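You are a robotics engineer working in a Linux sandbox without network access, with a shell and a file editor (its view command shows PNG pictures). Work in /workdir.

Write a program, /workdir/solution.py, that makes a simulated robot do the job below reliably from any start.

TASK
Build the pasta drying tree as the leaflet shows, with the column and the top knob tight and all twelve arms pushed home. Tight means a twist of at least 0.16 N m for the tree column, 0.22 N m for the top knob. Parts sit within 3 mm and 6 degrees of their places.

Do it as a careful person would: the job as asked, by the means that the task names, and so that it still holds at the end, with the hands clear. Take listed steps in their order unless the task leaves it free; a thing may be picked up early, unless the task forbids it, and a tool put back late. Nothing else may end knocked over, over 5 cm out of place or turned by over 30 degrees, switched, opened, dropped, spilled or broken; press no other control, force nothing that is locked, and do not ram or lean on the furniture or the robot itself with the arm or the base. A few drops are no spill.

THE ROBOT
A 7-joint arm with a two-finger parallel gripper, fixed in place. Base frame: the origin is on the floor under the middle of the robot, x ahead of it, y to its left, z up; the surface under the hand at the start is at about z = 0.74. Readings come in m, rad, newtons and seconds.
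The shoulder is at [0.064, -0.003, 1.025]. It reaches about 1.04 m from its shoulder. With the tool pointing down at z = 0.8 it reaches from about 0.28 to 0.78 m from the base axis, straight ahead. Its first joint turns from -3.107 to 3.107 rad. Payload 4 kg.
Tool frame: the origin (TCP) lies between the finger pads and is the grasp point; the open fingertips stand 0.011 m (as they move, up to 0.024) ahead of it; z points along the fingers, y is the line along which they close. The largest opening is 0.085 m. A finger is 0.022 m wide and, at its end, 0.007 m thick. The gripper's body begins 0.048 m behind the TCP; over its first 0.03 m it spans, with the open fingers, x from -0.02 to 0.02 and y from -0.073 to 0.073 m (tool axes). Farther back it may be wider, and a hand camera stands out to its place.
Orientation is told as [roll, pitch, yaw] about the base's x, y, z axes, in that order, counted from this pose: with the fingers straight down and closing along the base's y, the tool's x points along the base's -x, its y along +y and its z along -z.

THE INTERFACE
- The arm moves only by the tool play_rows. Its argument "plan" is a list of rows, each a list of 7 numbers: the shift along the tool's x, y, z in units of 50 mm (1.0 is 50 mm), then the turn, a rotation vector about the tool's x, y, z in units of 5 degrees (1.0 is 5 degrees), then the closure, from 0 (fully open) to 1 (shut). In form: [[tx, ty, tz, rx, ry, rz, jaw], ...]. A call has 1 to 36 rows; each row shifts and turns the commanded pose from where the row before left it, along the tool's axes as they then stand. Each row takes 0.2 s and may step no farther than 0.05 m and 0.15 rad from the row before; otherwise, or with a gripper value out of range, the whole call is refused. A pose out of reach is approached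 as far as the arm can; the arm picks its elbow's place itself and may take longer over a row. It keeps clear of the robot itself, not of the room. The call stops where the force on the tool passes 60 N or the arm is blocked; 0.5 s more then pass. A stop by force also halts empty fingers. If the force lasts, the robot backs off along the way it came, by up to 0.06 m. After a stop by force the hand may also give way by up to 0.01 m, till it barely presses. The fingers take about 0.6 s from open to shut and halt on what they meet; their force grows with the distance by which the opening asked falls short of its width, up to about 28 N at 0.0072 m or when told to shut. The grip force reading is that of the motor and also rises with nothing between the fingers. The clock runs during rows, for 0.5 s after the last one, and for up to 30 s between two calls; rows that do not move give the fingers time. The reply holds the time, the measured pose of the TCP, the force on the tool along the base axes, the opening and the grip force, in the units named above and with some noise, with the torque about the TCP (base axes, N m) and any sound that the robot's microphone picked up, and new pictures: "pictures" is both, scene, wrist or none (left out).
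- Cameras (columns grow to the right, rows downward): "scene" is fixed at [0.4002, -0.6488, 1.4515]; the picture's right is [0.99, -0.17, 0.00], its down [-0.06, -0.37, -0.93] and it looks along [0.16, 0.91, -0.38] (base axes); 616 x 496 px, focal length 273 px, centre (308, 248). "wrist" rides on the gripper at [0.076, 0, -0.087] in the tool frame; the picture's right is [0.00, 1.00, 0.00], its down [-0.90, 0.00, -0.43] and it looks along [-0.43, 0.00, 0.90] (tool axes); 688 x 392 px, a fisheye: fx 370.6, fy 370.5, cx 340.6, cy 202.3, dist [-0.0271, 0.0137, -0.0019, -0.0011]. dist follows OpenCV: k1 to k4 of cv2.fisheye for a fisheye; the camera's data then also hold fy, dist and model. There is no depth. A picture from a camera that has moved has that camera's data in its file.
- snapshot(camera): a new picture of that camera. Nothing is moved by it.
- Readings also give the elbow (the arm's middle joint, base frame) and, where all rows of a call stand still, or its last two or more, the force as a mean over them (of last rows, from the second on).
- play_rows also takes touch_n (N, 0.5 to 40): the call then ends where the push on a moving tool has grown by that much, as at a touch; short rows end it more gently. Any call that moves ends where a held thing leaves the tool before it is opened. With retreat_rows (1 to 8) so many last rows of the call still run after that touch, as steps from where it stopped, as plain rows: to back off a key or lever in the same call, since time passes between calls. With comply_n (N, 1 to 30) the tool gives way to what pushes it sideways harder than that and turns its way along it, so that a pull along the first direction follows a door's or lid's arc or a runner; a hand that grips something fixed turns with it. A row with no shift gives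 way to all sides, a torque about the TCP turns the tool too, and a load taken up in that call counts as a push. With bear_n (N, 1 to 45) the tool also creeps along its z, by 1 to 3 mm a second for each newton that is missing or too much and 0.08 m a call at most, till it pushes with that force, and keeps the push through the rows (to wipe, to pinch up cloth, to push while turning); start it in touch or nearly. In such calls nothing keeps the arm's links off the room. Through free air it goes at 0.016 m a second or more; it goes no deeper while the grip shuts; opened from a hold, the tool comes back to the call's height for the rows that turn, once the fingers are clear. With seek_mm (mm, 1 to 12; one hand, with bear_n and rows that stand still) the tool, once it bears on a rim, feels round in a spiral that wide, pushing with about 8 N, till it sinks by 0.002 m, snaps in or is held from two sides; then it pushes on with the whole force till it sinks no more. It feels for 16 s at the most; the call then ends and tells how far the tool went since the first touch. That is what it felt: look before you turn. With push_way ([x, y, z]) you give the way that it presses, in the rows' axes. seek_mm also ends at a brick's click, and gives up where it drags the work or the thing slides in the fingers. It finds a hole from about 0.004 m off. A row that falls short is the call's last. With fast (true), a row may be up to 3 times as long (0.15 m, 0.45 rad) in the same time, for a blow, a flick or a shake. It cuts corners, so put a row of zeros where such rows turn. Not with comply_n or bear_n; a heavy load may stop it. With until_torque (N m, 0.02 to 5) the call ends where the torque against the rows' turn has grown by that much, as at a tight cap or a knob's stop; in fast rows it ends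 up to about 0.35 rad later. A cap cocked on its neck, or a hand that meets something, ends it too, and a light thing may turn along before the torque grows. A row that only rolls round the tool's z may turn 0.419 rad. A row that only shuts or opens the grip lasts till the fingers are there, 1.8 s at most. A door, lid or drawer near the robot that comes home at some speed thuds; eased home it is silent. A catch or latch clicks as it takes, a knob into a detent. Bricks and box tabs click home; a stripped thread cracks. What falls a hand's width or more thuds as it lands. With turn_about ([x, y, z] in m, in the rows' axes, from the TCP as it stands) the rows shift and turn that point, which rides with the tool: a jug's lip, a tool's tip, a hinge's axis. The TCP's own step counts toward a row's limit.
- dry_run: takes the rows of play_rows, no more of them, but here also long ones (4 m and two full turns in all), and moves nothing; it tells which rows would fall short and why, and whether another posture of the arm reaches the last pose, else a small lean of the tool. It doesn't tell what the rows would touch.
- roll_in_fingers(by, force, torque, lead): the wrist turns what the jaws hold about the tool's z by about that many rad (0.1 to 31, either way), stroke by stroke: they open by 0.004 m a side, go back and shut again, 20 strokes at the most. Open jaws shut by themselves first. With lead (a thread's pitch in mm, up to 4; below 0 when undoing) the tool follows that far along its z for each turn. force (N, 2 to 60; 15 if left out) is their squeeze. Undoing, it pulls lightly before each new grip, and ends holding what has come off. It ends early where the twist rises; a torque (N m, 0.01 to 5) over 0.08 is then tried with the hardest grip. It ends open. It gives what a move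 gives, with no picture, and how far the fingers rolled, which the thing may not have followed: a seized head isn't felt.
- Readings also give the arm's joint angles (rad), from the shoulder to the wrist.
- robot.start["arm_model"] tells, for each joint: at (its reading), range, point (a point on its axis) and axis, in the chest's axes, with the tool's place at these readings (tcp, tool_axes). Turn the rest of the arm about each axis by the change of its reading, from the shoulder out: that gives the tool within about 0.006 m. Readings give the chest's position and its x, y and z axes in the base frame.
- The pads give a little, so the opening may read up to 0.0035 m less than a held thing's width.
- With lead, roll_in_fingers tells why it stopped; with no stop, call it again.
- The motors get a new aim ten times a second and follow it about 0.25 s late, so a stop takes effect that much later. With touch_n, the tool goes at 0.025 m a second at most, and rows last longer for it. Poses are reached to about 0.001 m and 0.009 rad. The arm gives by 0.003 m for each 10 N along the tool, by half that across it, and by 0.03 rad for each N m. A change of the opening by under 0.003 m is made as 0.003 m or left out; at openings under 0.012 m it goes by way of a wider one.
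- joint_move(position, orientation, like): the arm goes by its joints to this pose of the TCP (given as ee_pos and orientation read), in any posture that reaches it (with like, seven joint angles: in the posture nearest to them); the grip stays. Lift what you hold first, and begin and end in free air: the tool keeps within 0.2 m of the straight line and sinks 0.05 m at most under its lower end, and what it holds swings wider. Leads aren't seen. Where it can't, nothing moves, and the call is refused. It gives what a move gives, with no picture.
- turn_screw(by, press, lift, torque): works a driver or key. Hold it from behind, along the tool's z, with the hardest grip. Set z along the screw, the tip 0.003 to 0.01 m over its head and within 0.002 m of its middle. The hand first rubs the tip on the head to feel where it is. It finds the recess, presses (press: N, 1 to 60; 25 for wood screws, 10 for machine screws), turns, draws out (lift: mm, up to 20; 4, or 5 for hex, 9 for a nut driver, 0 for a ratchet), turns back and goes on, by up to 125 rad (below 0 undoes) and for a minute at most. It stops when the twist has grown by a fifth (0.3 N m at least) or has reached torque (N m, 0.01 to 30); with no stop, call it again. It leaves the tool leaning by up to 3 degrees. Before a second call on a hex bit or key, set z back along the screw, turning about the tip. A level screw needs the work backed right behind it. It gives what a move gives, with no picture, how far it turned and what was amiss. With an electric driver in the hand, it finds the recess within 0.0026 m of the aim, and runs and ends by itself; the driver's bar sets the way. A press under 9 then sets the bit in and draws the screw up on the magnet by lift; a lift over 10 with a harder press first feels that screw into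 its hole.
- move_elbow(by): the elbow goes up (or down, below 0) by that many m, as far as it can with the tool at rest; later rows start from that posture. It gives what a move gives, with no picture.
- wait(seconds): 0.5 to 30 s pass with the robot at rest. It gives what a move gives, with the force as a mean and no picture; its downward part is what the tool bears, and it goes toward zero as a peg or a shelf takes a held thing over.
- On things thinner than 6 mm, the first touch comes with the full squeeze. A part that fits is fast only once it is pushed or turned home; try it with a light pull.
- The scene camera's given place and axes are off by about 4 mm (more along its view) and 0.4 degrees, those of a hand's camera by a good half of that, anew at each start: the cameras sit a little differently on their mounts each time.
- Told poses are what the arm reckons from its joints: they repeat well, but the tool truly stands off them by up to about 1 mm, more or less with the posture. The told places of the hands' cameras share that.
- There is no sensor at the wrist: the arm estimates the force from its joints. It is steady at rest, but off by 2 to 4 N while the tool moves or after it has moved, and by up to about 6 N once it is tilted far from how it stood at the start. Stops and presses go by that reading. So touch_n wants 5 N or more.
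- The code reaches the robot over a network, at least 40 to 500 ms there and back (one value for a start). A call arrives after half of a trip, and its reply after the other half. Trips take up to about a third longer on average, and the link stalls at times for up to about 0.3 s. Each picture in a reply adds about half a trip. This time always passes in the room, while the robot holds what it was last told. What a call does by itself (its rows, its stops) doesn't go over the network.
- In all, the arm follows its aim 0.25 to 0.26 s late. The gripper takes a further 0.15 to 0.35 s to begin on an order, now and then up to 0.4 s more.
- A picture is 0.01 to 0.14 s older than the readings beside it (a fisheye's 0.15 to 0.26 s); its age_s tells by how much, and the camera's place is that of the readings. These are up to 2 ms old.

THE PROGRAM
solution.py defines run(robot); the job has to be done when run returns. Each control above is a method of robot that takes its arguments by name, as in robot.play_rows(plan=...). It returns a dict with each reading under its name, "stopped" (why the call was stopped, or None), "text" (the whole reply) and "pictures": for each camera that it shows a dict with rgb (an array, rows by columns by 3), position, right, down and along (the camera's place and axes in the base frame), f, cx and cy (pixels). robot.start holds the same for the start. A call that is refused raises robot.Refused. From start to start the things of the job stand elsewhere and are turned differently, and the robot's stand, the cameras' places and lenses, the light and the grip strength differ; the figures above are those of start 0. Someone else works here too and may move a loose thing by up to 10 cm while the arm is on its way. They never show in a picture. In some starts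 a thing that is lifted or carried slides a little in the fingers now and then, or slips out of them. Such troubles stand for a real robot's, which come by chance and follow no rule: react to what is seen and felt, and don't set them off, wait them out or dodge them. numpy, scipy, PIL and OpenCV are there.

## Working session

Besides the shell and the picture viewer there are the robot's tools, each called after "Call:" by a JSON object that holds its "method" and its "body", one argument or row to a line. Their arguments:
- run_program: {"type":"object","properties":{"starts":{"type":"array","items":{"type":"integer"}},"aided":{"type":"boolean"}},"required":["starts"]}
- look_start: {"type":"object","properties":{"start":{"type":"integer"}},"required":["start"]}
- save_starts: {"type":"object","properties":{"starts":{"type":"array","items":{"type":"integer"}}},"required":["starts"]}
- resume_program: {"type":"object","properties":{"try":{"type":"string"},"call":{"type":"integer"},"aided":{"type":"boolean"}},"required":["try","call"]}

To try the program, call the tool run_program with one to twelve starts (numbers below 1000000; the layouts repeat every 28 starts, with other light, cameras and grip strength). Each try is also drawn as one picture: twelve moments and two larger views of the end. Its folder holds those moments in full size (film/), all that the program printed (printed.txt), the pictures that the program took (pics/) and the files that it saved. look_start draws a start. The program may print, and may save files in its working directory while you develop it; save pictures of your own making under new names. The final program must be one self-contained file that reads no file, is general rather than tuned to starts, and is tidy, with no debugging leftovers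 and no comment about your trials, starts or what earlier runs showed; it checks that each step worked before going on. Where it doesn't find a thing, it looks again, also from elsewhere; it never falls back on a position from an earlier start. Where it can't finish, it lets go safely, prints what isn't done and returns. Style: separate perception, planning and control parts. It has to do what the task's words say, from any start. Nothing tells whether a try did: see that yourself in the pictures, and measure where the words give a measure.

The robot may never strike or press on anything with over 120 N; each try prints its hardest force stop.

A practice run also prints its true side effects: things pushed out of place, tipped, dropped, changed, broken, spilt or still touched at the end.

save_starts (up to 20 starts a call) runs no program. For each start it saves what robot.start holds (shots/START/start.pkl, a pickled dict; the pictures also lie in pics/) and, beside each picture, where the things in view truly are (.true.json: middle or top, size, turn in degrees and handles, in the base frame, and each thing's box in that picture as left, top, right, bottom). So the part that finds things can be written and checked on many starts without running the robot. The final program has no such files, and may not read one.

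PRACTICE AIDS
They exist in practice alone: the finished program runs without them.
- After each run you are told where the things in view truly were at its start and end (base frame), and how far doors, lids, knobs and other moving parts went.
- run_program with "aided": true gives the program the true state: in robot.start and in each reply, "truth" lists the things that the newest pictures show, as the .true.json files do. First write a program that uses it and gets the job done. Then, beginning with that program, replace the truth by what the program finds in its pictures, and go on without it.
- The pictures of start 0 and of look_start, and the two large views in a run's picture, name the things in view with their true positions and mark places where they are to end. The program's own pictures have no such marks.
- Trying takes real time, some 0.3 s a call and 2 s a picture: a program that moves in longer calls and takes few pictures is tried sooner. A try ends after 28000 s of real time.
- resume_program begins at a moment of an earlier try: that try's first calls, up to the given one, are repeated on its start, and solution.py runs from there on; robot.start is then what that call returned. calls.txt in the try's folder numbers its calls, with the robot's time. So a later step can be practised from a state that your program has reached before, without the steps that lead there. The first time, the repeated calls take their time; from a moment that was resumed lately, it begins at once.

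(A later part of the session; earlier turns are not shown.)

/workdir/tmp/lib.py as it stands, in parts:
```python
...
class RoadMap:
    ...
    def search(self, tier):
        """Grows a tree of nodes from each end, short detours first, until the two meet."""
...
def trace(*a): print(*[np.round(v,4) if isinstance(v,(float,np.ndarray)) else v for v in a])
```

```bash
cd /workdir/runs; for r in 068_start39 068_start501 068_start36 068_start37 066_start40; do echo "=== $r"; n=$(grep -n "does not go into" $r/trace.txt | head -1 | cut -d: -f1); s=$(head -$n $r/trace.txt | grep -n "STEP" | tail -1 | cut -d: -f1); sed -n "$s,$((s+22))p" $r/trace.txt | cut -c1-150; echo ...; sed -n "$((n)),$((n+22))p" $r/trace.txt | cut -c1-150; done
```

```text
=== 068_start39
[536 1593s c145] STEP fitting arm 3 of the top hub
[536 1593s c145] pick arm 0.93 lean 1.37 [21.7  0.  84.9]
[540 1602s c146] refit arm 1.00 [-1.5  0.2  0. ] [0.727  0.0382 0.746 ]
[540 1602s c146]    anew 0.95 26.00 lean 1.37 [21.7  0.  84.9]
[545 1611s c146]    sitting 0 [100. 100.] [ 1.6 -0.4 -0.7]
[545 1611s c146] held arm 0.55 1.00 foot [ 1.   0.4 -1.4] tip 0.79 11.90
[547 1618s c147]    sitting 0 [100. 100.] [0.6 0.1 1.5]
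[547 1618s c147] held arm 0.26 1.00 foot [-1.3 -0.1 -0.8] tip 0.39 11.90
[547 1618s c147]    sighted tree 0.80 [ 0.3  0.6 -0.4]
[547 1618s c147]    hole 0.53 0.73 -2.00 2.00
[549 1627s c147]    press 25.00 at 25.25 F [0.9 0.1 0.1]
[549 1627s c147] probe [0. 0. 0.]
[550 1629s c147]    press 14.00 at 17.45 F [ 5.5  1.3 -0.9]
[551 1631s c147]    press 25.00 at 25.45 F [-2.   1.3 -0.3]
[552 1632s c147]    press 25.00 at 25.28 F [-1.8  1.7 -0.3]
[552 1632s c147] probe [-0.  -0.  -1.8]
[553 1634s c147]    press 14.00 at 16.53 F [ 7.5 -0.7 -1. ]
[554 1636s c147]    press 25.00 at 24.82 F [-1.3 -0.7  1.2]
[555 1637s c147]    press 25.00 at 25.05 F [-0.5 -0.5 -1.2]
[555 1637s c147] probe [0.  0.  1.8]
[556 1639s c147]    press 14.00 at 17.07 F [ 8.1 -1.2  3.6]
[557 1641s c147]    press 25.00 at 25.33 F [1.2 1.9 2.7]
[558 1642s c147]    press 25.00 at 24.56 F [2.  1.  2.6]
...
[588 1695s c147] TROUBLE the arm does not go into its hole
[589 1696s c147]    sitting 0 [100.] [ 1.5  0.9 -0.9]
[589 1696s c147] held arm 0.18 1.00 foot [ 1.1 -1.  -1.3] tip 0.76 11.90
[591 1703s c147]    sitting 0 [100.   98.6] [-0.2 -1.7 -0.2]
[591 1703s c147] held arm 0.15 0.99 foot [0.2 1.7 0.2] tip -0.23 11.90
[591 1703s c147]    sighted tree 0.74 [ 0.2 -0.1 -0. ]
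[591 1703s c147]    hole 0.50 0.26 0.50 2.00
[595 1711s c148]    sighted tree 0.64 [-0.5  1.3  0.2]
[595 1711s c148]    sighted tree 0.62 [-0.5  1.3  0.1]
[595 1711s c148] tree [-0.0327 -0.5532  0.    ] [0.3794 0.4055 0.74  ]
[595 1711s c148]    yaw -28.04 0.00 10.97
[595 1711s c148]    yaw -28.04 0.00 42.61
[595 1711s c148]    yaw -28.04 0.00 71.14
[597 1721s c148]    press 25.00 at 25.09 F [-0.3 -0.4 -0.4]
[597 1721s c148] probe [0. 0. 0.]
[598 1723s c148]    press 14.00 at 16.78 F [ 5.5 -1.4  0.5]
[599 1725s c148]    press 25.00 at 25.08 F [ 0.2 -1.2  2.2]
[600 1726s c148]    press 25.00 at 25.18 F [0.4 0.1 2.4]
[600 1726s c148] probe [-0.  -0.  -1.8]
[601 1728s c148]    press 14.00 at 15.32 F [ 3.5  0.5 -2.7]
[602 1730s c148]    press 25.00 at 25.25 F [-2.6 -0.6 -1.9]
[603 1731s c148]    press 25.00 at 24.98 F [-1.4 -0.3 -2.8]
[603 1731s c148] probe [0.  0.  1.8]
=== 068_start501
[324 1106s c76] STEP fitting arm 4 of the bottom hub
[324 1106s c76] pick arm 1.44 lean 1.27 [22.2  0.  87.2]
[328 1117s c76] refit arm 1.00 [-0.0165 -1.1354  0.    ] [0.3837 0.6562 0.746 ]
[328 1117s c76]    anew 1.47 26.00 lean 1.27 [22.2  0.  87.2]
[333 1126s c77]    sitting 0 [100. 100. 100.] [ 0.3 -0.9  0.2]
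[333 1126s c77] held arm 0.95 1.00 foot [ 0.1 -0.9 -0.3] tip -0.29 12.00
[336 1138s c77]    sitting 0 [100. 100. 100.] [0.  0.9 0.6]
[336 1138s c77] held arm 0.87 1.00 foot [ 0.6  0.9 -0.2] tip 0.14 12.00
[336 1138s c77]    sighted tree 0.94 [-1.1  0.2  0.5]
[336 1138s c77]    hole 0.53 0.93 2.50 1.60
[338 1143s c78]    press 25.00 at 24.51 F [-0.   0.5 -0.8]
[338 1143s c78] probe [0. 0. 0.]
[339 1145s c78]    press 14.00 at 15.70 F [ 3.1 -1.3  0.8]
[340 1146s c78]    press 25.00 at 25.17 F [-2.7 -1.9  0.2]
[341 1148s c78]    press 25.00 at 25.20 F [-1.8 -1.8  0.5]
[341 1148s c78] probe [ 0.   0.  -1.8]
[342 1150s c78]    press 14.00 at 16.18 F [ 8.1 -0.4  1.3]
[343 1151s c78]    press 25.00 at 24.72 F [-0.3  0.2 -0.3]
[344 1153s c78]    press 25.00 at 24.61 F [0.4 1.2 0. ]
[344 1153s c78] probe [0.  0.  1.8]
[345 1155s c78]    press 14.00 at 17.03 F [ 8.1 -0.6  0.1]
[346 1157s c78]    press 25.00 at 25.13 F [-0.2  0.3 -0.6]
[347 1158s c78]    press 25.00 at 25.01 F [0.  0.1 0.2]
...
[377 1210s c78] TROUBLE the arm does not go into its hole
[378 1211s c78]    sitting 0 [99. 98.] [0.3 0.1 0.8]
[378 1211s c78] held arm 0.27 0.99 foot [ 0.7  0.1 -0.5] tip -1.49 11.60
[380 1215s c78]    sitting 0 [ 18.8  93.5 100. ] [ 2.1 -1.4 -0.5]
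[380 1215s c78] held arm 0.32 0.47 foot [-0.9 -1.2 -1.5] tip -1.54 11.60
[380 1215s c78] TROUBLE the arm has shifted in the fingers
[406 1268s c81]    sighted tree 0.87 [-0.5  1.6 -0.3]
[406 1268s c81]    sighted tree 0.86 [-0.4  1.1 -0.1]
[406 1268s c81] tree [0.2929 0.3597 0.    ] [0.2645 0.3727 0.74  ]
[406 1268s c81]    yaw 0.04 0.30 21.57
[406 1268s c81]    yaw -0.01 0.42 52.41
[406 1268s c81]    yaw 0.95 0.50 81.11
[406 1268s c81] stock a1.00 a0.99 a0.98 a0.97 a0.97 a0.97 a0.95 a0.92 a0.91
[406 1268s c81] pick arm 1.54 lean 1.37 [21.7  0.  84.9]
[410 1284s c90] refit arm 0.99 [-0.8334 -0.6484  0.    ] [0.3832 0.597  0.746 ]
[410 1284s c90]    anew 1.55 26.00 lean 1.37 [21.7  0.  84.9]
[415 1293s c91]    sitting 0 [100. 100. 100.] [ 0.4  0.2 -0. ]
[415 1293s c91] held arm 1.00 1.00 foot [-0.1  0.2 -0.4] tip -0.15 11.60
[417 1298s c91]    sitting 0 [100.   99.1 100. ] [-0.2 -0.4 -0. ]
[417 1298s c91] held arm 0.91 0.99 foot [ 0.  -0.4  0.2] tip 0.18 11.60
[417 1298s c91]    sighted tree 0.92 [-0.4  0.5  0.3]
[417 1298s c91]    hole 0.51 0.93 0.00 1.20
[419 1303s c91]    press 25.00 at 24.80 F [ 0.6 -0.4 -0.7]
=== 068_start36
[526 1364s c130] STEP fitting arm 3 of the top hub
[526 1364s c130] pick arm 1.59 lean 1.37 [17.2  0.  84.9]
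[531 1374s c131] refit arm 0.82 [-1.8 -1.   0.7] [ 0.4944 -0.5514  0.762 ]
[531 1374s c131]    anew 1.60 26.00 lean 1.37 [17.2  0.  84.9]
[536 1382s c131]    sitting 0 [100.  100.   35.5] [-0.8 -0.2 -0. ]
[536 1382s c131] held arm 0.91 0.61 foot [ 0.1 -0.2  0.7] tip 0.28 12.00
[538 1388s c132]    sitting 0 [100. 100. 100.] [0.7 0.  0.1]
[538 1388s c132] held arm 0.96 1.00 foot [ 0.   0.  -0.7] tip -0.43 12.00
[538 1388s c132]    sighted tree 0.94 [ 0.2  0.4 -0.3]
[538 1388s c132]    hole 0.58 0.94 0.00 0.80
[540 1392s c133]    press 25.00 at 24.59 F [ 1.  -0.  -1.5]
[540 1392s c133] probe [0. 0. 0.]
[541 1394s c133]    press 14.00 at 14.67 F [1.8 0.9 0.3]
[542 1395s c133]    press 8.50 at 8.18 F [1.5 1.4 0.3]
[543 1396s c133]    press 2.50 at 3.25 F [ 3.2  2.1 -0.4]
[544 1397s c133]    press 2.75 at 3.26 F [ 3.2  2.  -0.6]
[545 1398s c133]    press 2.76 at 3.16 F [ 3.1  2.  -0.6]
[546 1400s c133]    press 25.00 at 25.55 F [-0.5  0.4  0.6]
[547 1401s c133]    press 25.00 at 25.44 F [0.1 0.6 2. ]
[547 1401s c133] probe [ 0.  -0.  -1.8]
[548 1403s c133]    press 14.00 at 14.94 F [5.9 0.3 0.6]
[549 1404s c133]    press 25.00 at 24.88 F [-0.7  1.5 -2.3]
[550 1405s c133]    press 25.00 at 24.88 F [ 0.2  1.  -3.2]
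...
[590 1461s c133] TROUBLE the arm does not go into its hole
[591 1461s c133]    sitting 0 [ 99.1 100. ] [-0.2 -0.4 -0.3]
[591 1461s c133] held arm 0.54 0.99 foot [-0.3 -0.4  0.3] tip 0.35 11.50
[593 1465s c133]    sitting 0 [100.   90.8] [-1.6  0.2  0.6]
[593 1465s c133] held arm 0.54 0.85 foot [0.9 0.2 1.5] tip 0.73 11.50
[593 1465s c133]    sighted tree 0.81 [-0.1  1.5 -1.1]
[593 1465s c133]    hole 0.56 0.95 0.00 0.40
[595 1469s c134]    press 25.00 at 24.78 F [ 0.4  0.8 -0.1]
[595 1469s c134] probe [0. 0. 0.]
[596 1471s c134]    press 14.00 at 13.59 F [ 0.8  1.5 -0.3]
[597 1472s c134]    press 8.50 at 8.58 F [0.2 2.3 0.4]
[598 1473s c134]    press 2.50 at 2.53 F [ 0.1  1.2 -1. ]
[599 1474s c134]    press -2.50 at -0.80 F [4.7 1.8 0.8]
[600 1475s c134]    press -1.30 at -0.70 F [2.8 2.  0.1]
[603 1479s c134]    hanging 0.78 -1.21 3.48 0.17
[603 1479s c134] STEP fitting arm 4 of the top hub
[603 1479s c134] pick arm 1.50 lean 1.37 [17.2  0.  84.9]
[607 1490s c134] refit arm 0.99 [ 1.7 -2.3 -3.2] [ 0.4896 -0.6468  0.7488]
[607 1490s c134]    anew 1.45 26.00 lean 1.37 [21.7  0.  84.9]
[612 1498s c134]    sitting 0 [ 67.6  74.3 100. ] [-0.1  0.3  0.1]
[612 1498s c134] held arm 0.33 0.33 foot [0.1 0.3 0.1] tip 0.08 12.00
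[614 1504s c135]    sitting 0 [ 78.6  90.3 100. ] [-0.2 -1.1  0.1]
[614 1504s c135] held arm 0.33 0.90 foot [ 0.1 -1.1  0.1] tip 0.15 12.00
=== 068_start37
[491 1350s c116] STEP fitting arm 4 of the middle hub
[491 1350s c116] pick arm 1.54 lean 1.37 [21.7  0.  84.9]
[495 1361s c118] refit arm 1.00 [-0.9892  0.6988  0.    ] [ 0.5634 -0.0536  0.746 ]
[495 1361s c118]    anew 1.55 26.00 lean 1.37 [21.7  0.  84.9]
[500 1369s c118]    sitting 0 [100. 100. 100.] [ 0.8 -0.3  0.6]
[500 1369s c118] held arm 0.92 1.00 foot [ 0.5 -0.3 -0.9] tip -0.13 12.10
[502 1374s c118]    sitting 0 [100. 100. 100.] [-0.   0.6  0.5]
[502 1374s c118] held arm 0.86 1.00 foot [ 0.5  0.6 -0.1] tip 0.10 12.10
[502 1374s c118]    sighted tree 0.91 [-0.3  0.5  0.1]
[502 1374s c118]    hole 0.45 0.38 -3.00 0.80
[506 1381s c119]    sighted tree 0.92 [ 0.7  0.2 -0.2]
[506 1381s c119]    sighted tree 0.91 [ 0.4  0.1 -0.1]
[506 1381s c119] tree [-0.4218 -0.3028  0.    ] [0.4779 0.4255 0.74  ]
[506 1381s c119]    yaw 39.64 0.00 5.63
[506 1381s c119]    yaw 2.03 0.21 1.90
[506 1381s c119]    yaw -34.28 0.02 84.18
[508 1386s c119]    press 25.00 at 24.64 F [ 0.6 -0.8  0.2]
[508 1386s c119] probe [0. 0. 0.]
[509 1388s c119]    press 14.00 at 17.58 F [ 6.2  1.4 -1. ]
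[510 1389s c119]    press 25.00 at 24.52 F [-2.   1.6 -1. ]
[511 1390s c119]    press 25.00 at 25.32 F [-1.9  1.7 -0.8]
[511 1390s c119] probe [-0.   0.  -1.8]
[512 1392s c119]    press 14.00 at 14.01 F [ 0.8 -0.1 -3.4]
...
[557 1454s c119] TROUBLE the arm does not go into its hole
[558 1455s c119]    sitting 0 [100. 100.] [ 0.3 -0.1 -0.3]
[558 1455s c119] held arm 0.57 1.00 foot [-0.4 -0.1 -0.2] tip -0.17 12.10
[560 1459s c120]    sitting 0 [100. 100. 100.] [3.4 0.4 0.6]
[560 1459s c120] held arm 0.44 1.00 foot [-0.   0.4 -3.4] tip -1.45 12.10
[560 1459s c120]    sighted tree 0.97 [ 0.8 -0.  -0.1]
[560 1459s c120]    hole 0.51 0.20 -4.50 -0.80
[564 1466s c120]    sighted tree 0.96 [ 0.1 -0.2  0.2]
[564 1466s c120]    sighted tree 0.92 [-0.1 -0.2 -0.1]
[564 1466s c120] tree [ 0.0602 -0.0316  0.    ] [0.4781 0.4249 0.74  ]
[564 1466s c120]    yaw 39.36 0.01 5.36
[564 1466s c120]    yaw 0.22 0.31 2.12
[564 1466s c120]    yaw -32.53 0.01 85.93
[566 1471s c121]    press 25.00 at 24.43 F [ 1.1 -0.4  0.7]
[566 1471s c121] probe [0. 0. 0.]
[567 1473s c121]    press 14.00 at 16.84 F [ 3.4 -1.  -0.8]
[568 1475s c121]    press 25.00 at 25.61 F [-1.6  0.5 -0.8]
[569 1476s c121]    press 25.00 at 25.31 F [-1.8  1.1 -0.3]
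[569 1476s c121] probe [-0.   0.  -1.8]
[570 1478s c121]    press 14.00 at 16.64 F [ 5.9 -0.   1.1]
[571 1479s c121]    press 25.00 at 25.07 F [ 0.3  0.5 -0.8]
[572 1480s c121]    press 25.00 at 24.77 F [ 0.7  1.4 -2. ]
[572 1480s c121] probe [0.  0.  1.8]
=== 066_start40
[311 1104s c156] STEP fitting arm 4 of the bottom hub
[311 1104s c156] pick arm 1.60 lean 1.37 [17.2  0.  84.9]
[315 1113s c157] refit arm 0.90 [-1.8 -0.9  0. ] [0.209 0.576 0.762]
[315 1113s c157]    anew 1.60 26.00 lean 1.37 [17.2  0.  84.9]
[320 1122s c158]    sitting 0 [100.  100.   17.6] [0.  0.2 0. ]
[320 1122s c158] held arm 0.45 0.85 foot [0.2 0.3 0.1] tip 0.51 11.70
[320 1122s c158] TROUBLE the arm has shifted in the fingers
[326 1134s c158] pick arm 1.55 lean 1.37 [21.7  0.  84.9]
[330 1141s c159] refit arm 1.00 [-3.6  1.8  0. ] [0.0862 0.4727 0.746 ]
[330 1141s c159]    anew 1.55 26.00 lean 1.37 [21.7  0.  84.9]
[335 1150s c160]    sitting 0 [100.   97.4 100. ] [-0.4  0.1  0.9]
[335 1150s c160] held arm 0.55 0.98 foot [1.  0.1 0.3] tip 0.21 11.70
[337 1158s c161]    sitting 0 [100.   97.8 100. ] [ 0.4  0.  -1. ]
[337 1158s c161] held arm 0.49 0.99 foot [-1.1  0.  -0.1] tip -0.22 11.70
[337 1158s c161]    sighted tree 0.90 [1.3 1.  0.5]
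[337 1158s c161]    hole 0.52 0.95 2.00 2.00
[339 1162s c161]    press 25.00 at 24.53 F [ 0.6  0.4 -1.6]
[339 1162s c161] probe [0. 0. 0.]
[340 1165s c161]    press 14.00 at 15.01 F [4.1 0.  0.5]
[341 1166s c161]    press 25.00 at 25.31 F [-3.9 -0.1  0.4]
[342 1168s c161]    press 25.00 at 25.21 F [-3.2 -0.4  1.6]
[342 1168s c161] probe [ 0.   0.  -1.8]
[343 1170s c161]    press 14.00 at 13.38 F [ 2.3 -1.4  0.8]
...
[384 1237s c162] TROUBLE the arm does not go into its hole
[406 1286s c165]    sighted tree 0.75 [-0.   1.1 -0. ]
[406 1286s c165]    sighted tree 0.87 [ 0.4  1.1 -0.7]
[406 1286s c165] tree [-0.0553 -0.2896  0.    ] [0.3339 0.2545 0.74  ]
[406 1286s c165]    yaw -28.04 0.00 64.65
[406 1286s c165]    yaw -34.89 0.01 84.86
[406 1286s c165]    yaw -11.30 0.06 48.36
[406 1286s c165] stock a0.97 a0.97 a0.97 a0.96 a0.94 a0.91 a0.90 a0.78
[412 1317s c178] pick arm 1.45 lean 1.37 [21.7  0.  84.9]
[416 1325s c179] refit arm 0.98 [-1.5 -0.6  0. ] [0.1496 0.6391 0.762 ]
[416 1325s c179]    anew 1.45 26.00 lean 1.37 [21.7  0.  84.9]
[421 1334s c179]    sitting 0 [100. 100. 100.] [0.1 0.3 0.1]
[421 1334s c179] held arm 0.94 1.00 foot [ 0.1  0.3 -0.1] tip 0.01 11.70
[423 1344s c181]    sitting 0 [100.   95.2 100. ] [ 0.5  0.1 -1.2]
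[423 1344s c181] held arm 0.33 0.97 foot [-1.3  0.1 -0.2] tip -0.06 11.70
[423 1344s c181]    sighted tree 0.90 [0.1 0.5 1.2]
[423 1344s c181]    hole 0.53 0.94 1.00 2.40
[425 1348s c181]    press 25.00 at 24.50 F [-0.2  0.6 -1.1]
[425 1348s c181] probe [0. 0. 0.]
[426 1350s c181]    press 14.00 at 14.77 F [ 2.6 -0.9 -0.3]
[427 1352s c181]    press 8.50 at 8.15 F [ 0.8 -0.6 -0.8]
[428 1353s c181]    press 2.50 at 2.74 F [ 1.2 -1.2  0.1]
[429 1355s c181]    press -2.50 at -1.26 F [ 3.3 -0.8 -0.9]
```

```bash
cd /workdir; cat src/70*.py
```

```text
# ======================================================================================
# Control: looking
# ======================================================================================

class Eyes:
    """Takes the hand camera to where it is needed and keeps the scene up to date."""

    SWEEP_STEP, LEFTMOST, SWEEP_HEIGHT, SAFE_HEIGHT = np.radians(17), np.radians(125), 1.175, 1.04
    SWEEPS = ((0.52, 0.0, 0.0), (0.44, 0.5, 0.35), (0.56, 0.25, -0.3), (0.38, 0.75, 0.0))
    HOLE_CONTRAST, TREE_MOVED, TREE_TURNED = 0.17, 0.0025, np.radians(3)

    def __init__(self, arm, scene, planner):
        self.arm, self.kin, self.scene, self.planner = arm, arm.kin, scene, planner
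        self.camera, self.latest = HandCamera(), None
        self.first_bearing, self.bearings, self.sweeps = self.kin.bearing_of(arm.pose.p), [], 0

    def look(self):
        """A view from where the hand is, without what the held part hides."""
        picture = self.arm.picture()
        if self.camera.table_tint is None:
            self.camera.learn_tint([picture])
        self.latest = View(self.camera, picture, self.arm.opening)
        return self.latest.without([self.arm.load()] if self.arm.held else [])

    def look_from(self, poses, costs, opening=None):
        """A view from the best of the poses that can be reached."""
        spheres = self.arm.spheres(None if self.arm.held else opening)
        poses = self.planner.best_viewpoints(stack(poses), np.array(costs), spheres, self.arm.posture())
        for pose in poses[:2] + poses[3:40:8]:
            with contextlib.suppress(NoWay):
                self.arm.travel(pose, self.scene.obstacles(), opening)
                return self.look()
        raise NoWay("there is no room to look from")

    def look_at(self, point, side, slant, distance, spread=np.pi, aims=((0.35, 0.0),), opening=None):
        """A view of the point, as nearly as there is room from this side, at this slant and from so far."""
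        options = list(itertools.product(
            np.arange(-spread, spread + 0.01, np.pi / 12), (0, -0.15, 0.15, -0.35), (0, 0.04, 0.09, 0.16), aims))
        poses = [aimed_at(point, side + a, slant + b, distance + c, *aim) for a, b, c, aim in options]
        return self.look_from(poses, [abs(a) + 1.5 * abs(b) + 5 * c for a, b, c, _ in options], opening)

    def look_down_on(self, point, turn, distance):
        """A view from straight above, with the camera on this side as seen from the robot."""
        options = list(itertools.product(np.radians(np.arange(-150, 151, 15)), (0.3, 0.15, 0.45), (0, 0.05, 0.12, 0.2)))
        poses = [aimed_at(point, self.kin.bearing_of(point) + a, 0.0, distance + c, b) for a, b, c in options]
        return self.look_from(poses, [abs(a - turn) + abs(b - 0.3) + 8 * c for a, b, c in options], MAX_OPENING)

    def look_across(self, part):
        """Two views of a part on the table, one from either side of it."""
        across, aims = bearing(part.pose.axis) + np.pi / 2, ((0.3, 0.0), (0.3, 0.4), (0.3, -0.4))
        return [self.look_at(part.middle, across + turn, 0.4, 0.22, aims=aims, opening=MAX_OPENING / 2)
                for turn in (0, np.pi)]

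    # ---- the table

    def station(self, at, distance, twist, height):
        return holding(CAMERA_PLACE, at_height(self.kin.shoulder + distance * heading(at), height),
                       tool_axes(at - np.pi / 2 + twist))

    def first_sweep(self):
        """Views along an arc over the table: to the left, then to the right, as far as the table goes."""
        arm, pictures = self.arm, {}
        arm.move(Pose(at_height(arm.pose.p, max(arm.pose.p[2], self.SAFE_HEIGHT + 0.06)), arm.pose.R))
        distance, _, twist = self.SWEEPS[0]
        for steps, ahead in ((range(8), (0.45, 2.0)), (range(-1, -8, -1), (-1.0, 0.08))):
            for at in np.minimum(self.first_bearing + self.SWEEP_STEP * np.array(steps), self.LEFTMOST):
                try:
                    arm.travel(self.station(at, distance, twist, self.SWEEP_HEIGHT), [Wall(self.SAFE_HEIGHT * UP, UP)])
                except NoWay:
                    break
                view = self.look()
                pictures[at] = view.picture
                seen = wrap(self.kin.bearing_of(table_points([view], self.kin.shoulder)) - at)
                if np.sum((seen > ahead[0]) & (seen < ahead[1])) < 200 or at == self.LEFTMOST:
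                    break
        if not pictures:
            raise Trouble("there is no way to look over the table")
        self.bearings = list(pictures)
        self.camera.learn_tint(pictures.values())
        return [View(self.camera, picture, MAX_OPENING) for picture in pictures.values()]

    def sweep(self):
        """Views along the arc again, each time from somewhere else."""
        self.sweeps += 1
        distance, phase, twist = self.SWEEPS[self.sweeps % len(self.SWEEPS)]
        height = max([self.SWEEP_HEIGHT] + [part.reversed().p[2] + 0.14 for part in self.scene.mounted])
        bearings, views = np.minimum(np.sort(self.bearings) + (phase - 0.5) * self.SWEEP_STEP, self.LEFTMOST), []
        options = list(itertools.product((0, 0.06), (0, 0.05)))
        for at in bearings[::1 if self.kin.bearing_of(self.arm.pose.p) < bearings.mean() else -1]:
            with contextlib.suppress(NoWay):
                poses = [self.station(at, distance - less, twist, height + rise) for less, rise in options]
                views.append(self.look_from(poses, [8 * (less + rise) for less, rise in options], MAX_OPENING))
        if not views:
            raise Trouble("there is no way to look over the table")
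        return views

    def survey(self):
        """Finds the table and all that is on it, and the camera's mounting error."""
        scene, views = self.scene, self.first_sweep()
        scene.table = find_table(views, scene.shoulder)
        scene.leaflet = find_leaflet(views, scene.table)
        scene.racks = find_racks([view.without(scene.screens()) for view in views], scene.table)
        finder = Finder(views, scene)
        bases = finder.standing(BASE)
        if not (bases and finder.standing(COLUMN)):
            views += self.sweep()
        self.calibrate(bases[:1] + finder.standing(HUB)[:3], views)
        self.take_stock(views)
        views += [self.look_down_on(scene.base.middle, turn, distance)
                  for turn, distance in ((-2.2, 0.33), (-1.6, 0.22), (0.0, 0.22), (1.6, 0.22), (2.2, 0.33))]
        self.calibrate([scene.base] + scene.of_kind(HUB) + scene.of_kind(SPACER), views)
        self.take_stock(views)

    def calibrate(self, parts, views):
        fit = OutlineFit(parts, [sliding(0.01)] * len(parts), views, calibrate=True)
        fit.run(0.012)
        fit.run(0.004)

    def take_stock(self, views):
        """Finds the racks, the base, the tree on it and the parts that are still loose."""
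        scene = self.scene
        scene.racks = find_racks([view.without(scene.screens()) for view in views], scene.table) or scene.racks
        bases = Finder(views, replace(scene, mounted=[])).standing(BASE, 0.35 if scene.mounted else 0.6)
        if not scene.mounted:
            if not bases:
                raise Lost("the base was not found")
            scene.base = bases[0]
        else:
            if bases and level_distance(bases[0].middle, scene.base.middle) > 0.004:
                scene.move_tree(bases[0].middle - scene.base.middle)
            self.check_tree()
            if not all(arm.support for arm in scene.built(ARM)):
                self.inspect_arms()
        scene.loose = []
        for kind, count in KIT.items():
            if left := count - len(scene.built(kind)) - bool(self.arm.held and self.arm.held.kind is kind):
                scene.loose += sorted(Finder(views, scene).all_of(kind, left), key=scene.trust, reverse=True)[:left]
        trace("stock", ' '.join(f"{part.kind.name[0]}{part.support:.2f}" + ('' if part.plumb or part.kind is ARM else f'{part.middle.round(3)}{part.pose.axis.round(2)}') for part in scene.loose))

    # ---- single parts

    def refit(self, part, views):
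        """A better estimate of a loose part, which takes its place in the scene."""
        views = [view.without([thing for thing in self.scene.mounted if thing.middle[2] > part.middle[2]])
                 for view in views]
        guess = part
        if part.kind is KNOB or not (part.plumb or part.kind is ARM):
            guess = likeliest_rest(part, views, self.scene.ground(part.core().mean(0)))
        if guess.plumb:
            shift = sighted(guess, views, 0.5)
            better = None if shift is None else replace(guess, pose=guess.pose.shifted(shift))
        else:
            better = seen_lying(guess, views)
        if better is None or better.support < 0.4 or part.kind is ARM and self.scene.is_rail(better):
            self.scene.misses.append(part.middle)
            raise Lost(f"the {part.kind.name} is no longer where it was seen")
        trace("refit", part.kind.name, better.support, (better.middle - part.middle) * 1e3, better.middle)
        self.scene.loose[self.scene.loose.index(part)] = better
        return better

    def hole_turn(self, hub, views):
        """The turn that brings the hub's x onto one of its holes, or None if they are not seen."""
        turn, contrast = hole_yaw(hub, views)
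        trace("   yaw", np.degrees(turn), contrast, np.degrees(bearing(hub.pose.R[:, 0]) + turn) % 90)
        return turn if contrast > self.HOLE_CONTRAST else None

    def check_held(self):
        """Takes the pose of the part in the hand from the latest view; it has to sit about as it was taken."""
        arm, expected = self.arm, self.arm.load()
        sitting = expected.kind is ARM and sitting_in_hand(expected, arm.pose, self.latest, self.scene.woodwork())
        found = sitting or seen_in_hand(expected, arm.pose, self.latest)
        trace("held", found.kind.name, support(expected, [self.latest]), found.support, "foot",
              expected.pose.local(found.pose.p) @ expected.pose.R.T @ arm.pose.R * 1e3, "tip",
              np.degrees(turn_vector(found.pose.R @ expected.pose.R.T) @ arm.pose.R[:, 1]), arm.opening * 1e3)
        if sitting or found.support > 0.33:
            arm.held = Held(found.kind, found.pose.inverse() @ arm.pose)
        slipped = not sitting if found.kind is ARM else arm.load().pose.gap(expected.pose)[0] > 0.007
        if slipped or not arm.grips(found.kind):
            raise BadGrip(f"the {found.kind.name} has shifted in the fingers")

    # ---- the tree

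    def past_arms(self, view):
        """The view without the arms that may hide a part of the trunk."""
        towards = unit(at_height(view.pose.p - self.scene.base.pose.p, 0))
        return view.without([arm for arm in self.scene.built(ARM) if arm.pose.axis @ towards > -0.35])

    def track(self, part, view):
        """Shifts the tree to where the view shows this part of it; returns how far, infinite if it is not seen."""
        shift = sighted(part, [self.past_arms(view)], 0.45, 0.7)
        if shift is None:
            return np.inf
        self.scene.move_tree(shift)
        return np.linalg.norm(shift)

    def trunk(self):
        """What is known to stand on the axis of the tree, as one part."""
        parts = [part for part in self.scene.built(COLUMN, HUB, SPACER) if part.support]
        return stacked(parts) if parts else self.scene.base

    def check_tree(self):
        """Looks from two sides for where the tree stands, for its last part and for the holes of its hubs.

        Returns whether the holes of all hubs were seen.
        """
        scene, hubs, last = self.scene, self.scene.built(HUB), self.scene.built(COLUMN, HUB, SPACER, KNOB)[-1]
        point = scene.on_axis(min(last.pose.p[2], stack_height(1)) + 0.014 + 0.04 * (last.kind is COLUMN))
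        views = [self.look_at(point, bearing(self.arm.pose.world(CAMERA_PLACE) - point), 1.0, 0.21)]
        views.append(self.look_at(point, bearing(views[0].pose.p - point) - np.copysign(1.3, self.arm.posture()[5]),
                                  1.0, 0.21))
        views = [self.past_arms(view) for view in views]
        shift = sighted(self.trunk(), views, 0.5)
        if shift is None:
            raise Lost("the tree is no longer where it was seen")
        scene.move_tree(shift)
        trace("tree", shift * 1e3, scene.base.pose.p)
        if not last.support:
            last.support = float(sighted(last, views, 0.33) is not None)
            scene.mounted = [part for part in scene.mounted if part is not last or last.support]
        turns = {hub: turn for hub in scene.built(HUB) if (turn := self.hole_turn(hub, views)) is not None}
        self.turn_hubs(turns)
        return len(turns) == len(hubs)

    def turn_hubs(self, turns):
        """Takes over measured turns of hubs; hubs that the knob locks can only turn with the whole tree."""
        common = np.median(list(turns.values())) if turns and self.scene.built(KNOB) else 0.0
        common *= abs(common) > self.TREE_TURNED
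        self.scene.move_tree(turn=common)
        for hub, turn in turns.items():
            hub.pose = hub.pose @ spin(turn - common)

    def confirm(self, part):
        """Checks that a part that was put on the axis of the tree is there."""
        if not part.support:
            view = self.look()
            part.support = float(sighted(part, [view], 0.4) is not None)
            if not part.support or self.track(self.trunk(), view) > self.TREE_MOVED:
                self.check_tree()
        if not part.support:
            raise Lost(f"the {part.kind.name} is not on the tree")

    def sight_post(self, post, in_doubt):
        """Looks past the held part at the base or the rod below; returns whether the hand had to go elsewhere."""
        view = self.look()
        self.check_held()
        moved = self.track(post, view.without(self.scene.built(HUB, SPACER)))
        if post.kind is BASE and moved == np.inf:
            raise Lost("the base is no longer where it was seen")
        if post.kind is BASE or moved <= self.TREE_MOVED and not in_doubt:
            return False
        self.check_tree()
        return True

    def measure_hole(self, hub, way):
        """Looks past the held arm at the hole that faces this way; returns its pose as it is seen."""
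        aims = list(itertools.product((0.55, 0.35), (-0.3, 0.3)))
        self.look_at(hub.middle + HUB.radius * way, bearing(way), 0.92, 0.22, np.pi / 4, aims)
        self.check_held()
        view = self.past_arms(self.latest.without([self.arm.load()]))
        if self.track(self.trunk(), view) > self.TREE_MOVED:
            self.check_tree()
        offset = hole_offset(hub, max(hole_poses(hub.pose), key=lambda hole: hole.axis @ way).axis, view)
        if offset is None:
            self.check_tree()
        turn, rise = offset or (0.0, 0.0)
        self.turn_hubs({hub: turn})
        return max(self.scene.free_holes(hub), key=lambda hole: hole.axis @ way).shifted(rise * UP)

    def hanging_in(self, hole, views):
        """The arm that the views show in this hole, or None."""
        core = self.scene.built(HUB, SPACER, KNOB)
        arm = seen_in_hole(hole, [view.without(core) for view in views])
        trace("   hanging", arm.support, self.scene.protrusion(arm) * 1e3, np.degrees(np.arcsin(-arm.pose.axis[2])),
              np.degrees(wrap(bearing(arm.pose.axis) - bearing(hole.axis))))
        return arm if arm.support > 0.3 else None

    def inspect_arms(self):
        """Looks down on all four sides of the tree and takes the arms as they are seen in their holes."""
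        scene, hubs = self.scene, self.scene.built(HUB)
        views = [self.look_down_on(hole.advanced(0.11).p, wrap(self.arm.posture()[5]), 0.27)
                 for hole in hole_poses(hubs[1].pose)]
        shift = sighted(self.trunk(), [self.past_arms(view.without(scene.built(KNOB))) for view in views], 0.4)
        if shift is not None:
            scene.move_tree(shift)
        arms = [self.hanging_in(hole, views) for hub in hubs for hole in hole_poses(hub.pose)]
        scene.mounted = scene.built(COLUMN, HUB, SPACER, KNOB) + [arm for arm in arms if arm]
```

```bash
cd /workdir/runs; python3 - <<'E'
import re,glob,collections,numpy as np
rows=collections.defaultdict(list)
for f in sorted(glob.glob('06[4-8]*/trace.txt')+glob.glob('05*/trace.txt')):
    lvl=None
    for l in open(f):
        m=re.search(r'STEP fitting arm \d of the (\w+)',l)
        if m: lvl=m.group(1)
        m=re.search(r'press (-?[\d.]+) at (-?[\d.]+) F \[\s*(-?[\d.]+)\s+(-?[\d.]+)\s+(-?[\d.]+)',l)
        if m and lvl:
            a,d,F,s,z=map(float,m.groups())
            if a in(14,8.5,2.5,-2.5,-6.5): rows[lvl,a].append((d,F,F+1.5*(d-a),f[:12]))
for k in sorted(rows,key=lambda k:(k[0],-k[1])):
    v=np.array([r[:3] for r in rows[k]])
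    print(k,len(v),'depth',np.percentile(v[:,0],[0,10,50,90,100]).round(1),'F',np.percentile(v[:,1],[0,10,50,90,100]).round(1),'R',np.percentile(v[:,2],[0,10,50,90,100]).round(1))
for lvl in('bottom','middle','top'):
  for a in (8.5,2.5):
    print(lvl,a,[(r[0],r[1],round(r[2],1),r[3]) for r in rows[lvl,a] if r[2]>3.9])
  print(lvl,-6.5,[(r[0],r[1]) for r in rows[lvl,-6.5]])
E
```

```text
('bottom', 14.0) 136 depth [12.9 13.6 14.3 17.4 18.2] F [-2.1 -0.8  1.2  8.8 12.2] R [-2.5 -0.9  1.2 13.9 18.3]
('bottom', 8.5) 89 depth [7.6 8.  8.6 9.1 9.5] F [-3.1 -1.   0.2  1.3  3.7] R [-3.1 -1.4  0.4  1.7  4.3]
('bottom', 2.5) 88 depth [1.5 2.  2.6 3.1 3.8] F [-2.4 -0.9  0.2  1.4  2.3] R [-2.3 -1.3  0.4  1.7  3.1]
('bottom', -2.5) 89 depth [-2.2 -1.6 -0.8  0.1  1.9] F [-0.6  1.4  3.1  5.2 10. ] R [ 1.   2.9  5.6  9.2 16.5]
('bottom', -6.5) 33 depth [-3.8 -3.  -2.  -1.3 -0.8] F [4.2 5.6 7.6 8.4 9. ] R [11.  12.2 13.9 15.4 15.5]
('middle', 14.0) 126 depth [13.2 13.7 14.3 17.5 18.7] F [-2.8 -0.9  0.8  7.1  8.9] R [-3.2 -1.1  1.1 12.4 14.2]
('middle', 8.5) 90 depth [7.6 8.  8.4 8.9 9.3] F [-2.5 -1.3 -0.1  1.5  2.7] R [-3.2 -1.6 -0.1  1.5  3.4]
('middle', 2.5) 92 depth [1.7 2.  2.5 3.  5.3] F [-2.6 -1.2  0.2  1.6  4.4] R [-2.7 -1.3  0.1  1.9  8.5]
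('middle', -2.5) 89 depth [-2.1 -1.7 -0.9  0.3  1.4] F [-0.8  1.5  3.4  5.9  8.1] R [-0.2  3.1  5.1  9.9 12.4]
('middle', -6.5) 34 depth [-4.2 -3.8 -3.1 -2.4 -2. ] F [4.7 5.2 6.2 7.5 9.2] R [ 8.9 10.3 11.3 13.1 13.5]
('top', 14.0) 186 depth [12.9 13.5 14.8 17.1 17.8] F [-2.2 -0.6  2.8  7.   9.8] R [-2.9 -0.9  3.8 11.1 14.5]
('top', 8.5) 93 depth [ 7.2  7.9  8.4  8.9 11.5] F [-2.5 -0.8  0.5  1.4  5.7] R [-2.3 -1.4  0.3  1.9 10.2]
('top', 2.5) 104 depth [1.5 1.9 2.6 3.7 4.7] F [-2.3 -0.7  0.4  2.4  5.6] R [-2.6 -1.4  0.3  4.2  7.7]
('top', -2.5) 92 depth [-2.4 -1.7 -1.   0.4  2.4] F [-1.7  1.7  3.7  5.6  8.6] R [-0.1  3.1  6.1 10.1 15. ]
('top', -6.5) 35 depth [-4.9 -4.6 -3.8 -3.1 -2.5] F [3.1 4.2 5.5 7.1 8.2] R [ 7.   7.9  9.5 11.8 12.7]
bottom 8.5 [(8.88, 3.7, 4.3, '066_start40/')]
bottom 2.5 []
bottom -6.5 [(-2.21, 7.7), (-2.95, 8.2), (-1.7, 5.0), (-1.99, 4.2), (-2.27, 6.7), (-2.97, 9.0), (-1.58, 6.2), (-2.0, 8.2), (-1.8, 7.4), (-2.49, 7.6), (-1.16, 7.5), (-1.84, 6.2), (-2.53, 6.5), (-3.76, 7.6), (-1.71, 7.7), (-1.99, 8.6), (-2.6, 8.7), (-0.95, 7.1), (-2.18, 7.9), (-1.33, 7.6), (-1.39, 6.5), (-1.94, 5.5), (-1.78, 7.6), (-1.7, 6.7), (-2.59, 7.9), (-2.1, 7.2), (-2.2, 7.1), (-3.07, 8.4), (-2.05, 5.4), (-2.16, 8.2), (-0.75, 6.0), (-2.95, 7.6), (-1.75, 8.4)]
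middle 8.5 []
middle 2.5 [(5.26, 4.4, 8.5, '068_start37/'), (3.1, 4.0, 4.9, '068_start37/'), (3.0, 4.1, 4.8, '068_start37/'), (2.9, 4.1, 4.7, '068_start37/')]
middle -6.5 [(-3.68, 5.2), (-2.42, 4.7), (-3.04, 8.3), (-2.73, 5.6), (-3.81, 4.9), (-2.38, 4.8), (-3.1, 5.3), (-2.44, 5.9), (-4.12, 6.4), (-3.92, 6.9), (-4.24, 7.4), (-2.55, 7.2), (-2.77, 5.7), (-2.99, 6.8), (-2.6, 5.7), (-3.49, 7.2), (-2.71, 7.6), (-3.68, 7.1), (-2.17, 6.3), (-3.54, 8.1), (-2.0, 5.8), (-2.89, 6.3), (-3.17, 5.6), (-3.25, 7.4), (-3.2, 6.3), (-3.76, 9.2), (-2.46, 5.4), (-3.26, 6.2), (-3.18, 6.0), (-3.2, 5.3), (-3.3, 6.0), (-2.84, 7.4), (-2.9, 7.2), (-3.56, 6.0)]
top 8.5 [(11.5, 5.7, 10.2, '059_start28/')]
top 2.5 [(4.69, 3.1, 6.4, '051_start16/'), (4.51, 3.7, 6.7, '051_start16/'), (3.82, 3.2, 5.2, '051_start16/'), (3.74, 2.2, 4.1, '051_start16/'), (3.95, 2.6, 4.8, '051_start16/'), (3.91, 5.6, 7.7, '059_start26/'), (4.12, 3.8, 6.2, '059_start26/'), (4.04, 3.4, 5.7, '059_start26/'), (3.25, 3.2, 4.3, '068_start36/'), (2.39, 4.9, 4.7, '068_start36/'), (4.08, 2.0, 4.4, '068_start37/'), (4.03, 2.4, 4.7, '068_start37/')]
top -6.5 [(-3.85, 3.1), (-3.67, 3.3), (-4.55, 7.9), (-4.26, 5.0), (-3.1, 6.9), (-4.2, 6.1), (-3.98, 4.7), (-3.8, 5.3), (-4.91, 6.1), (-3.22, 5.4), (-4.8, 5.8), (-4.51, 5.5), (-3.66, 5.8), (-2.68, 4.3), (-4.29, 5.2), (-3.99, 8.2), (-3.92, 5.1), (-3.03, 7.5), (-3.53, 6.3), (-4.4, 4.7), (-3.25, 6.5), (-3.45, 4.8), (-4.6, 4.1), (-3.49, 5.9), (-3.79, 7.1), (-3.31, 5.0), (-4.69, 5.2), (-2.49, 6.6), (-3.83, 4.2), (-3.11, 4.2), (-3.97, 6.0), (-3.56, 7.1), (-3.41, 5.1), (-3.41, 6.6), (-4.19, 5.6)]
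```

```bash
cd /workdir/runs; for r in 068_start39 068_start501 066_start40 068_start41 068_start59 068_start36 068_start37; do echo "=== $r"; grep -n "TROUBLE" $r/trace.txt | cut -c1-140; done; for r in 068_start39 068_start501 066_start40; do echo "=== $r"; grep -B6 -A1 "closed to" $r/trace.txt | cut -c1-160; done; grep -n "PROTRUSION" ../src/00*.py
```

```text
=== 068_start39
35:[88 383s c60] TROUBLE the fingers closed to 0 mm and not on the hub
286:[414 1320s c122] TROUBLE the arm has left the fingers
442:[588 1695s c147] TROUBLE the arm does not go into its hole
503:[644 1806s c150] TROUBLE the fingers closed to 0 mm and not on the arm
514:[673 1876s c163] TROUBLE the fingers closed to 0 mm and not on the arm
=== 068_start501
157:[251 971s c69] TROUBLE the arm has shifted in the fingers
278:[377 1210s c78] TROUBLE the arm does not go into its hole
283:[380 1215s c78] TROUBLE the arm has shifted in the fingers
348:[480 1422s c97] TROUBLE the fingers closed to 0 mm and not on the arm
=== 066_start40
117:[186 634s c125] TROUBLE the fingers closed to 0 mm and not on the knob
221:[320 1122s c158] TROUBLE the arm has shifted in the fingers
290:[384 1237s c162] TROUBLE the arm does not go into its hole
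=== 068_start41
=== 068_start59
359:[519 1454s c131] TROUBLE the arm has shifted in the fingers
=== 068_start36
34:[89 372s c65] TROUBLE the hub has shifted in the fingers
233:[342 1055s c103] TROUBLE the arm has left the fingers
454:[590 1461s c133] TROUBLE the arm does not go into its hole
=== 068_start37
45:[100 417s c51] TROUBLE the spacer has left the fingers
180:[289 991s c86] TROUBLE the arm has left the fingers
421:[557 1454s c119] TROUBLE the arm does not go into its hole
=== 068_start39
[81 362s c53] STEP fitting the bottom hub
[81 362s c53] pick hub 1.05 lean 0.80 [ 7.9  0.  25.8]
[83 373s c60]    sighted hub 0.79 [-0.2  2.  -0.5]
[83 373s c60] refit hub 0.84 [0.1004 0.1826 0.    ] [0.2909 0.2797 0.754 ]
[83 373s c60]    anew 1.05 78.00 lean 0.80 [ 7.9  0.  25.8]
[83 373s c60]    yaw -20.36 0.40 39.64
[88 383s c60] TROUBLE the fingers closed to 0 mm and not on the hub
[108 424s c63]    sighted tree 0.87 [ 0.4 -0.1 -0.1]
--
[629 1775s c148]    press -1.46 at -0.86 F [ 1.3  0.2 -3. ]
[632 1780s c148]    hanging 0.97 -1.33 3.60 -0.57
[632 1780s c148] STEP fitting arm 4 of the top hub
[632 1780s c148] pick arm -0.84 lean 1.37 [21.7  0.  84.9]
[639 1795s c150] refit arm 1.00 [-0.6 -1.5  0. ] [0.4441 0.6505 0.746 ]
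[639 1795s c150]    anew -0.83 44.00 lean 1.37 [21.7  0.  84.9]
[644 1806s c150] TROUBLE the fingers closed to 0 mm and not on the arm
[664 1848s c154]    sighted tree 0.86 [-0.1  1.3 -1. ]
--
[664 1848s c154]    yaw -35.30 0.02 35.35
[664 1848s c154]    yaw 0.63 0.29 9.80
[664 1848s c154] stock a0.98
[664 1848s c154] pick arm -0.08 lean 1.37 [21.7  0.  84.9]
[668 1866s c163] refit arm 1.00 [-0.4 -2.8  0. ] [0.4529 0.6518 0.746 ]
[668 1866s c163]    anew -0.07 35.00 lean 1.37 [21.7  0.  84.9]
[673 1876s c163] TROUBLE the fingers closed to 0 mm and not on the arm
[693 1917s c166]    sighted tree 0.77 [ 0.   1.5 -1.1]
=== 068_start501
[468 1399s c96]    press -1.71 at -1.15 F [ 2.5  0.5 -2.6]
[471 1404s c96]    hanging 0.69 -0.18 3.49 -0.52
[471 1404s c96] STEP fitting arm 3 of the middle hub
[471 1404s c96] pick arm 1.55 lean 1.37 [21.7  0.  84.9]
[475 1413s c97] refit arm 1.00 [-1.9 -0.1  0. ] [0.5015 0.0125 0.746 ]
[475 1413s c97]    anew 1.55 26.00 lean 1.37 [21.7  0.  84.9]
[480 1422s c97] TROUBLE the fingers closed to 0 mm and not on the arm
[500 1466s c99]    sighted tree 0.67 [-0.9  1.5  0.2]
=== 066_start40
[179 616s c124] pick knob 1.60 lean 0.00 [-0.   0.  32.4]
[181 623s c125]    rests 0 [88.5 88.5 73.3 69.4 70.1 69.2 68.6 70.4 70.7 68.1 68.8 70.3 67.9 66.4 60.5 70.7 72.5 74.4]
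[181 623s c125]    bore 0.00 [96.6  0.  25.9]
[181 623s c125]    sighted knob 0.88 [ 1.2  0.8 -0.8]
[181 623s c125] refit knob 0.93 [-0.3142 -1.0721  0.    ] [ 0.7433 -0.1282  0.7595]
[181 623s c125]    anew 1.60 56.00 lean 0.00 [-0.   0.  32.4]
[186 634s c125] TROUBLE the fingers closed to 0 mm and not on the knob
[209 680s c127]    sighted tree 0.68 [0.1 2.  0.4]
65:PROTRUSION = 0.0022         # how far an arm may be seen to stand out and still count as home
```

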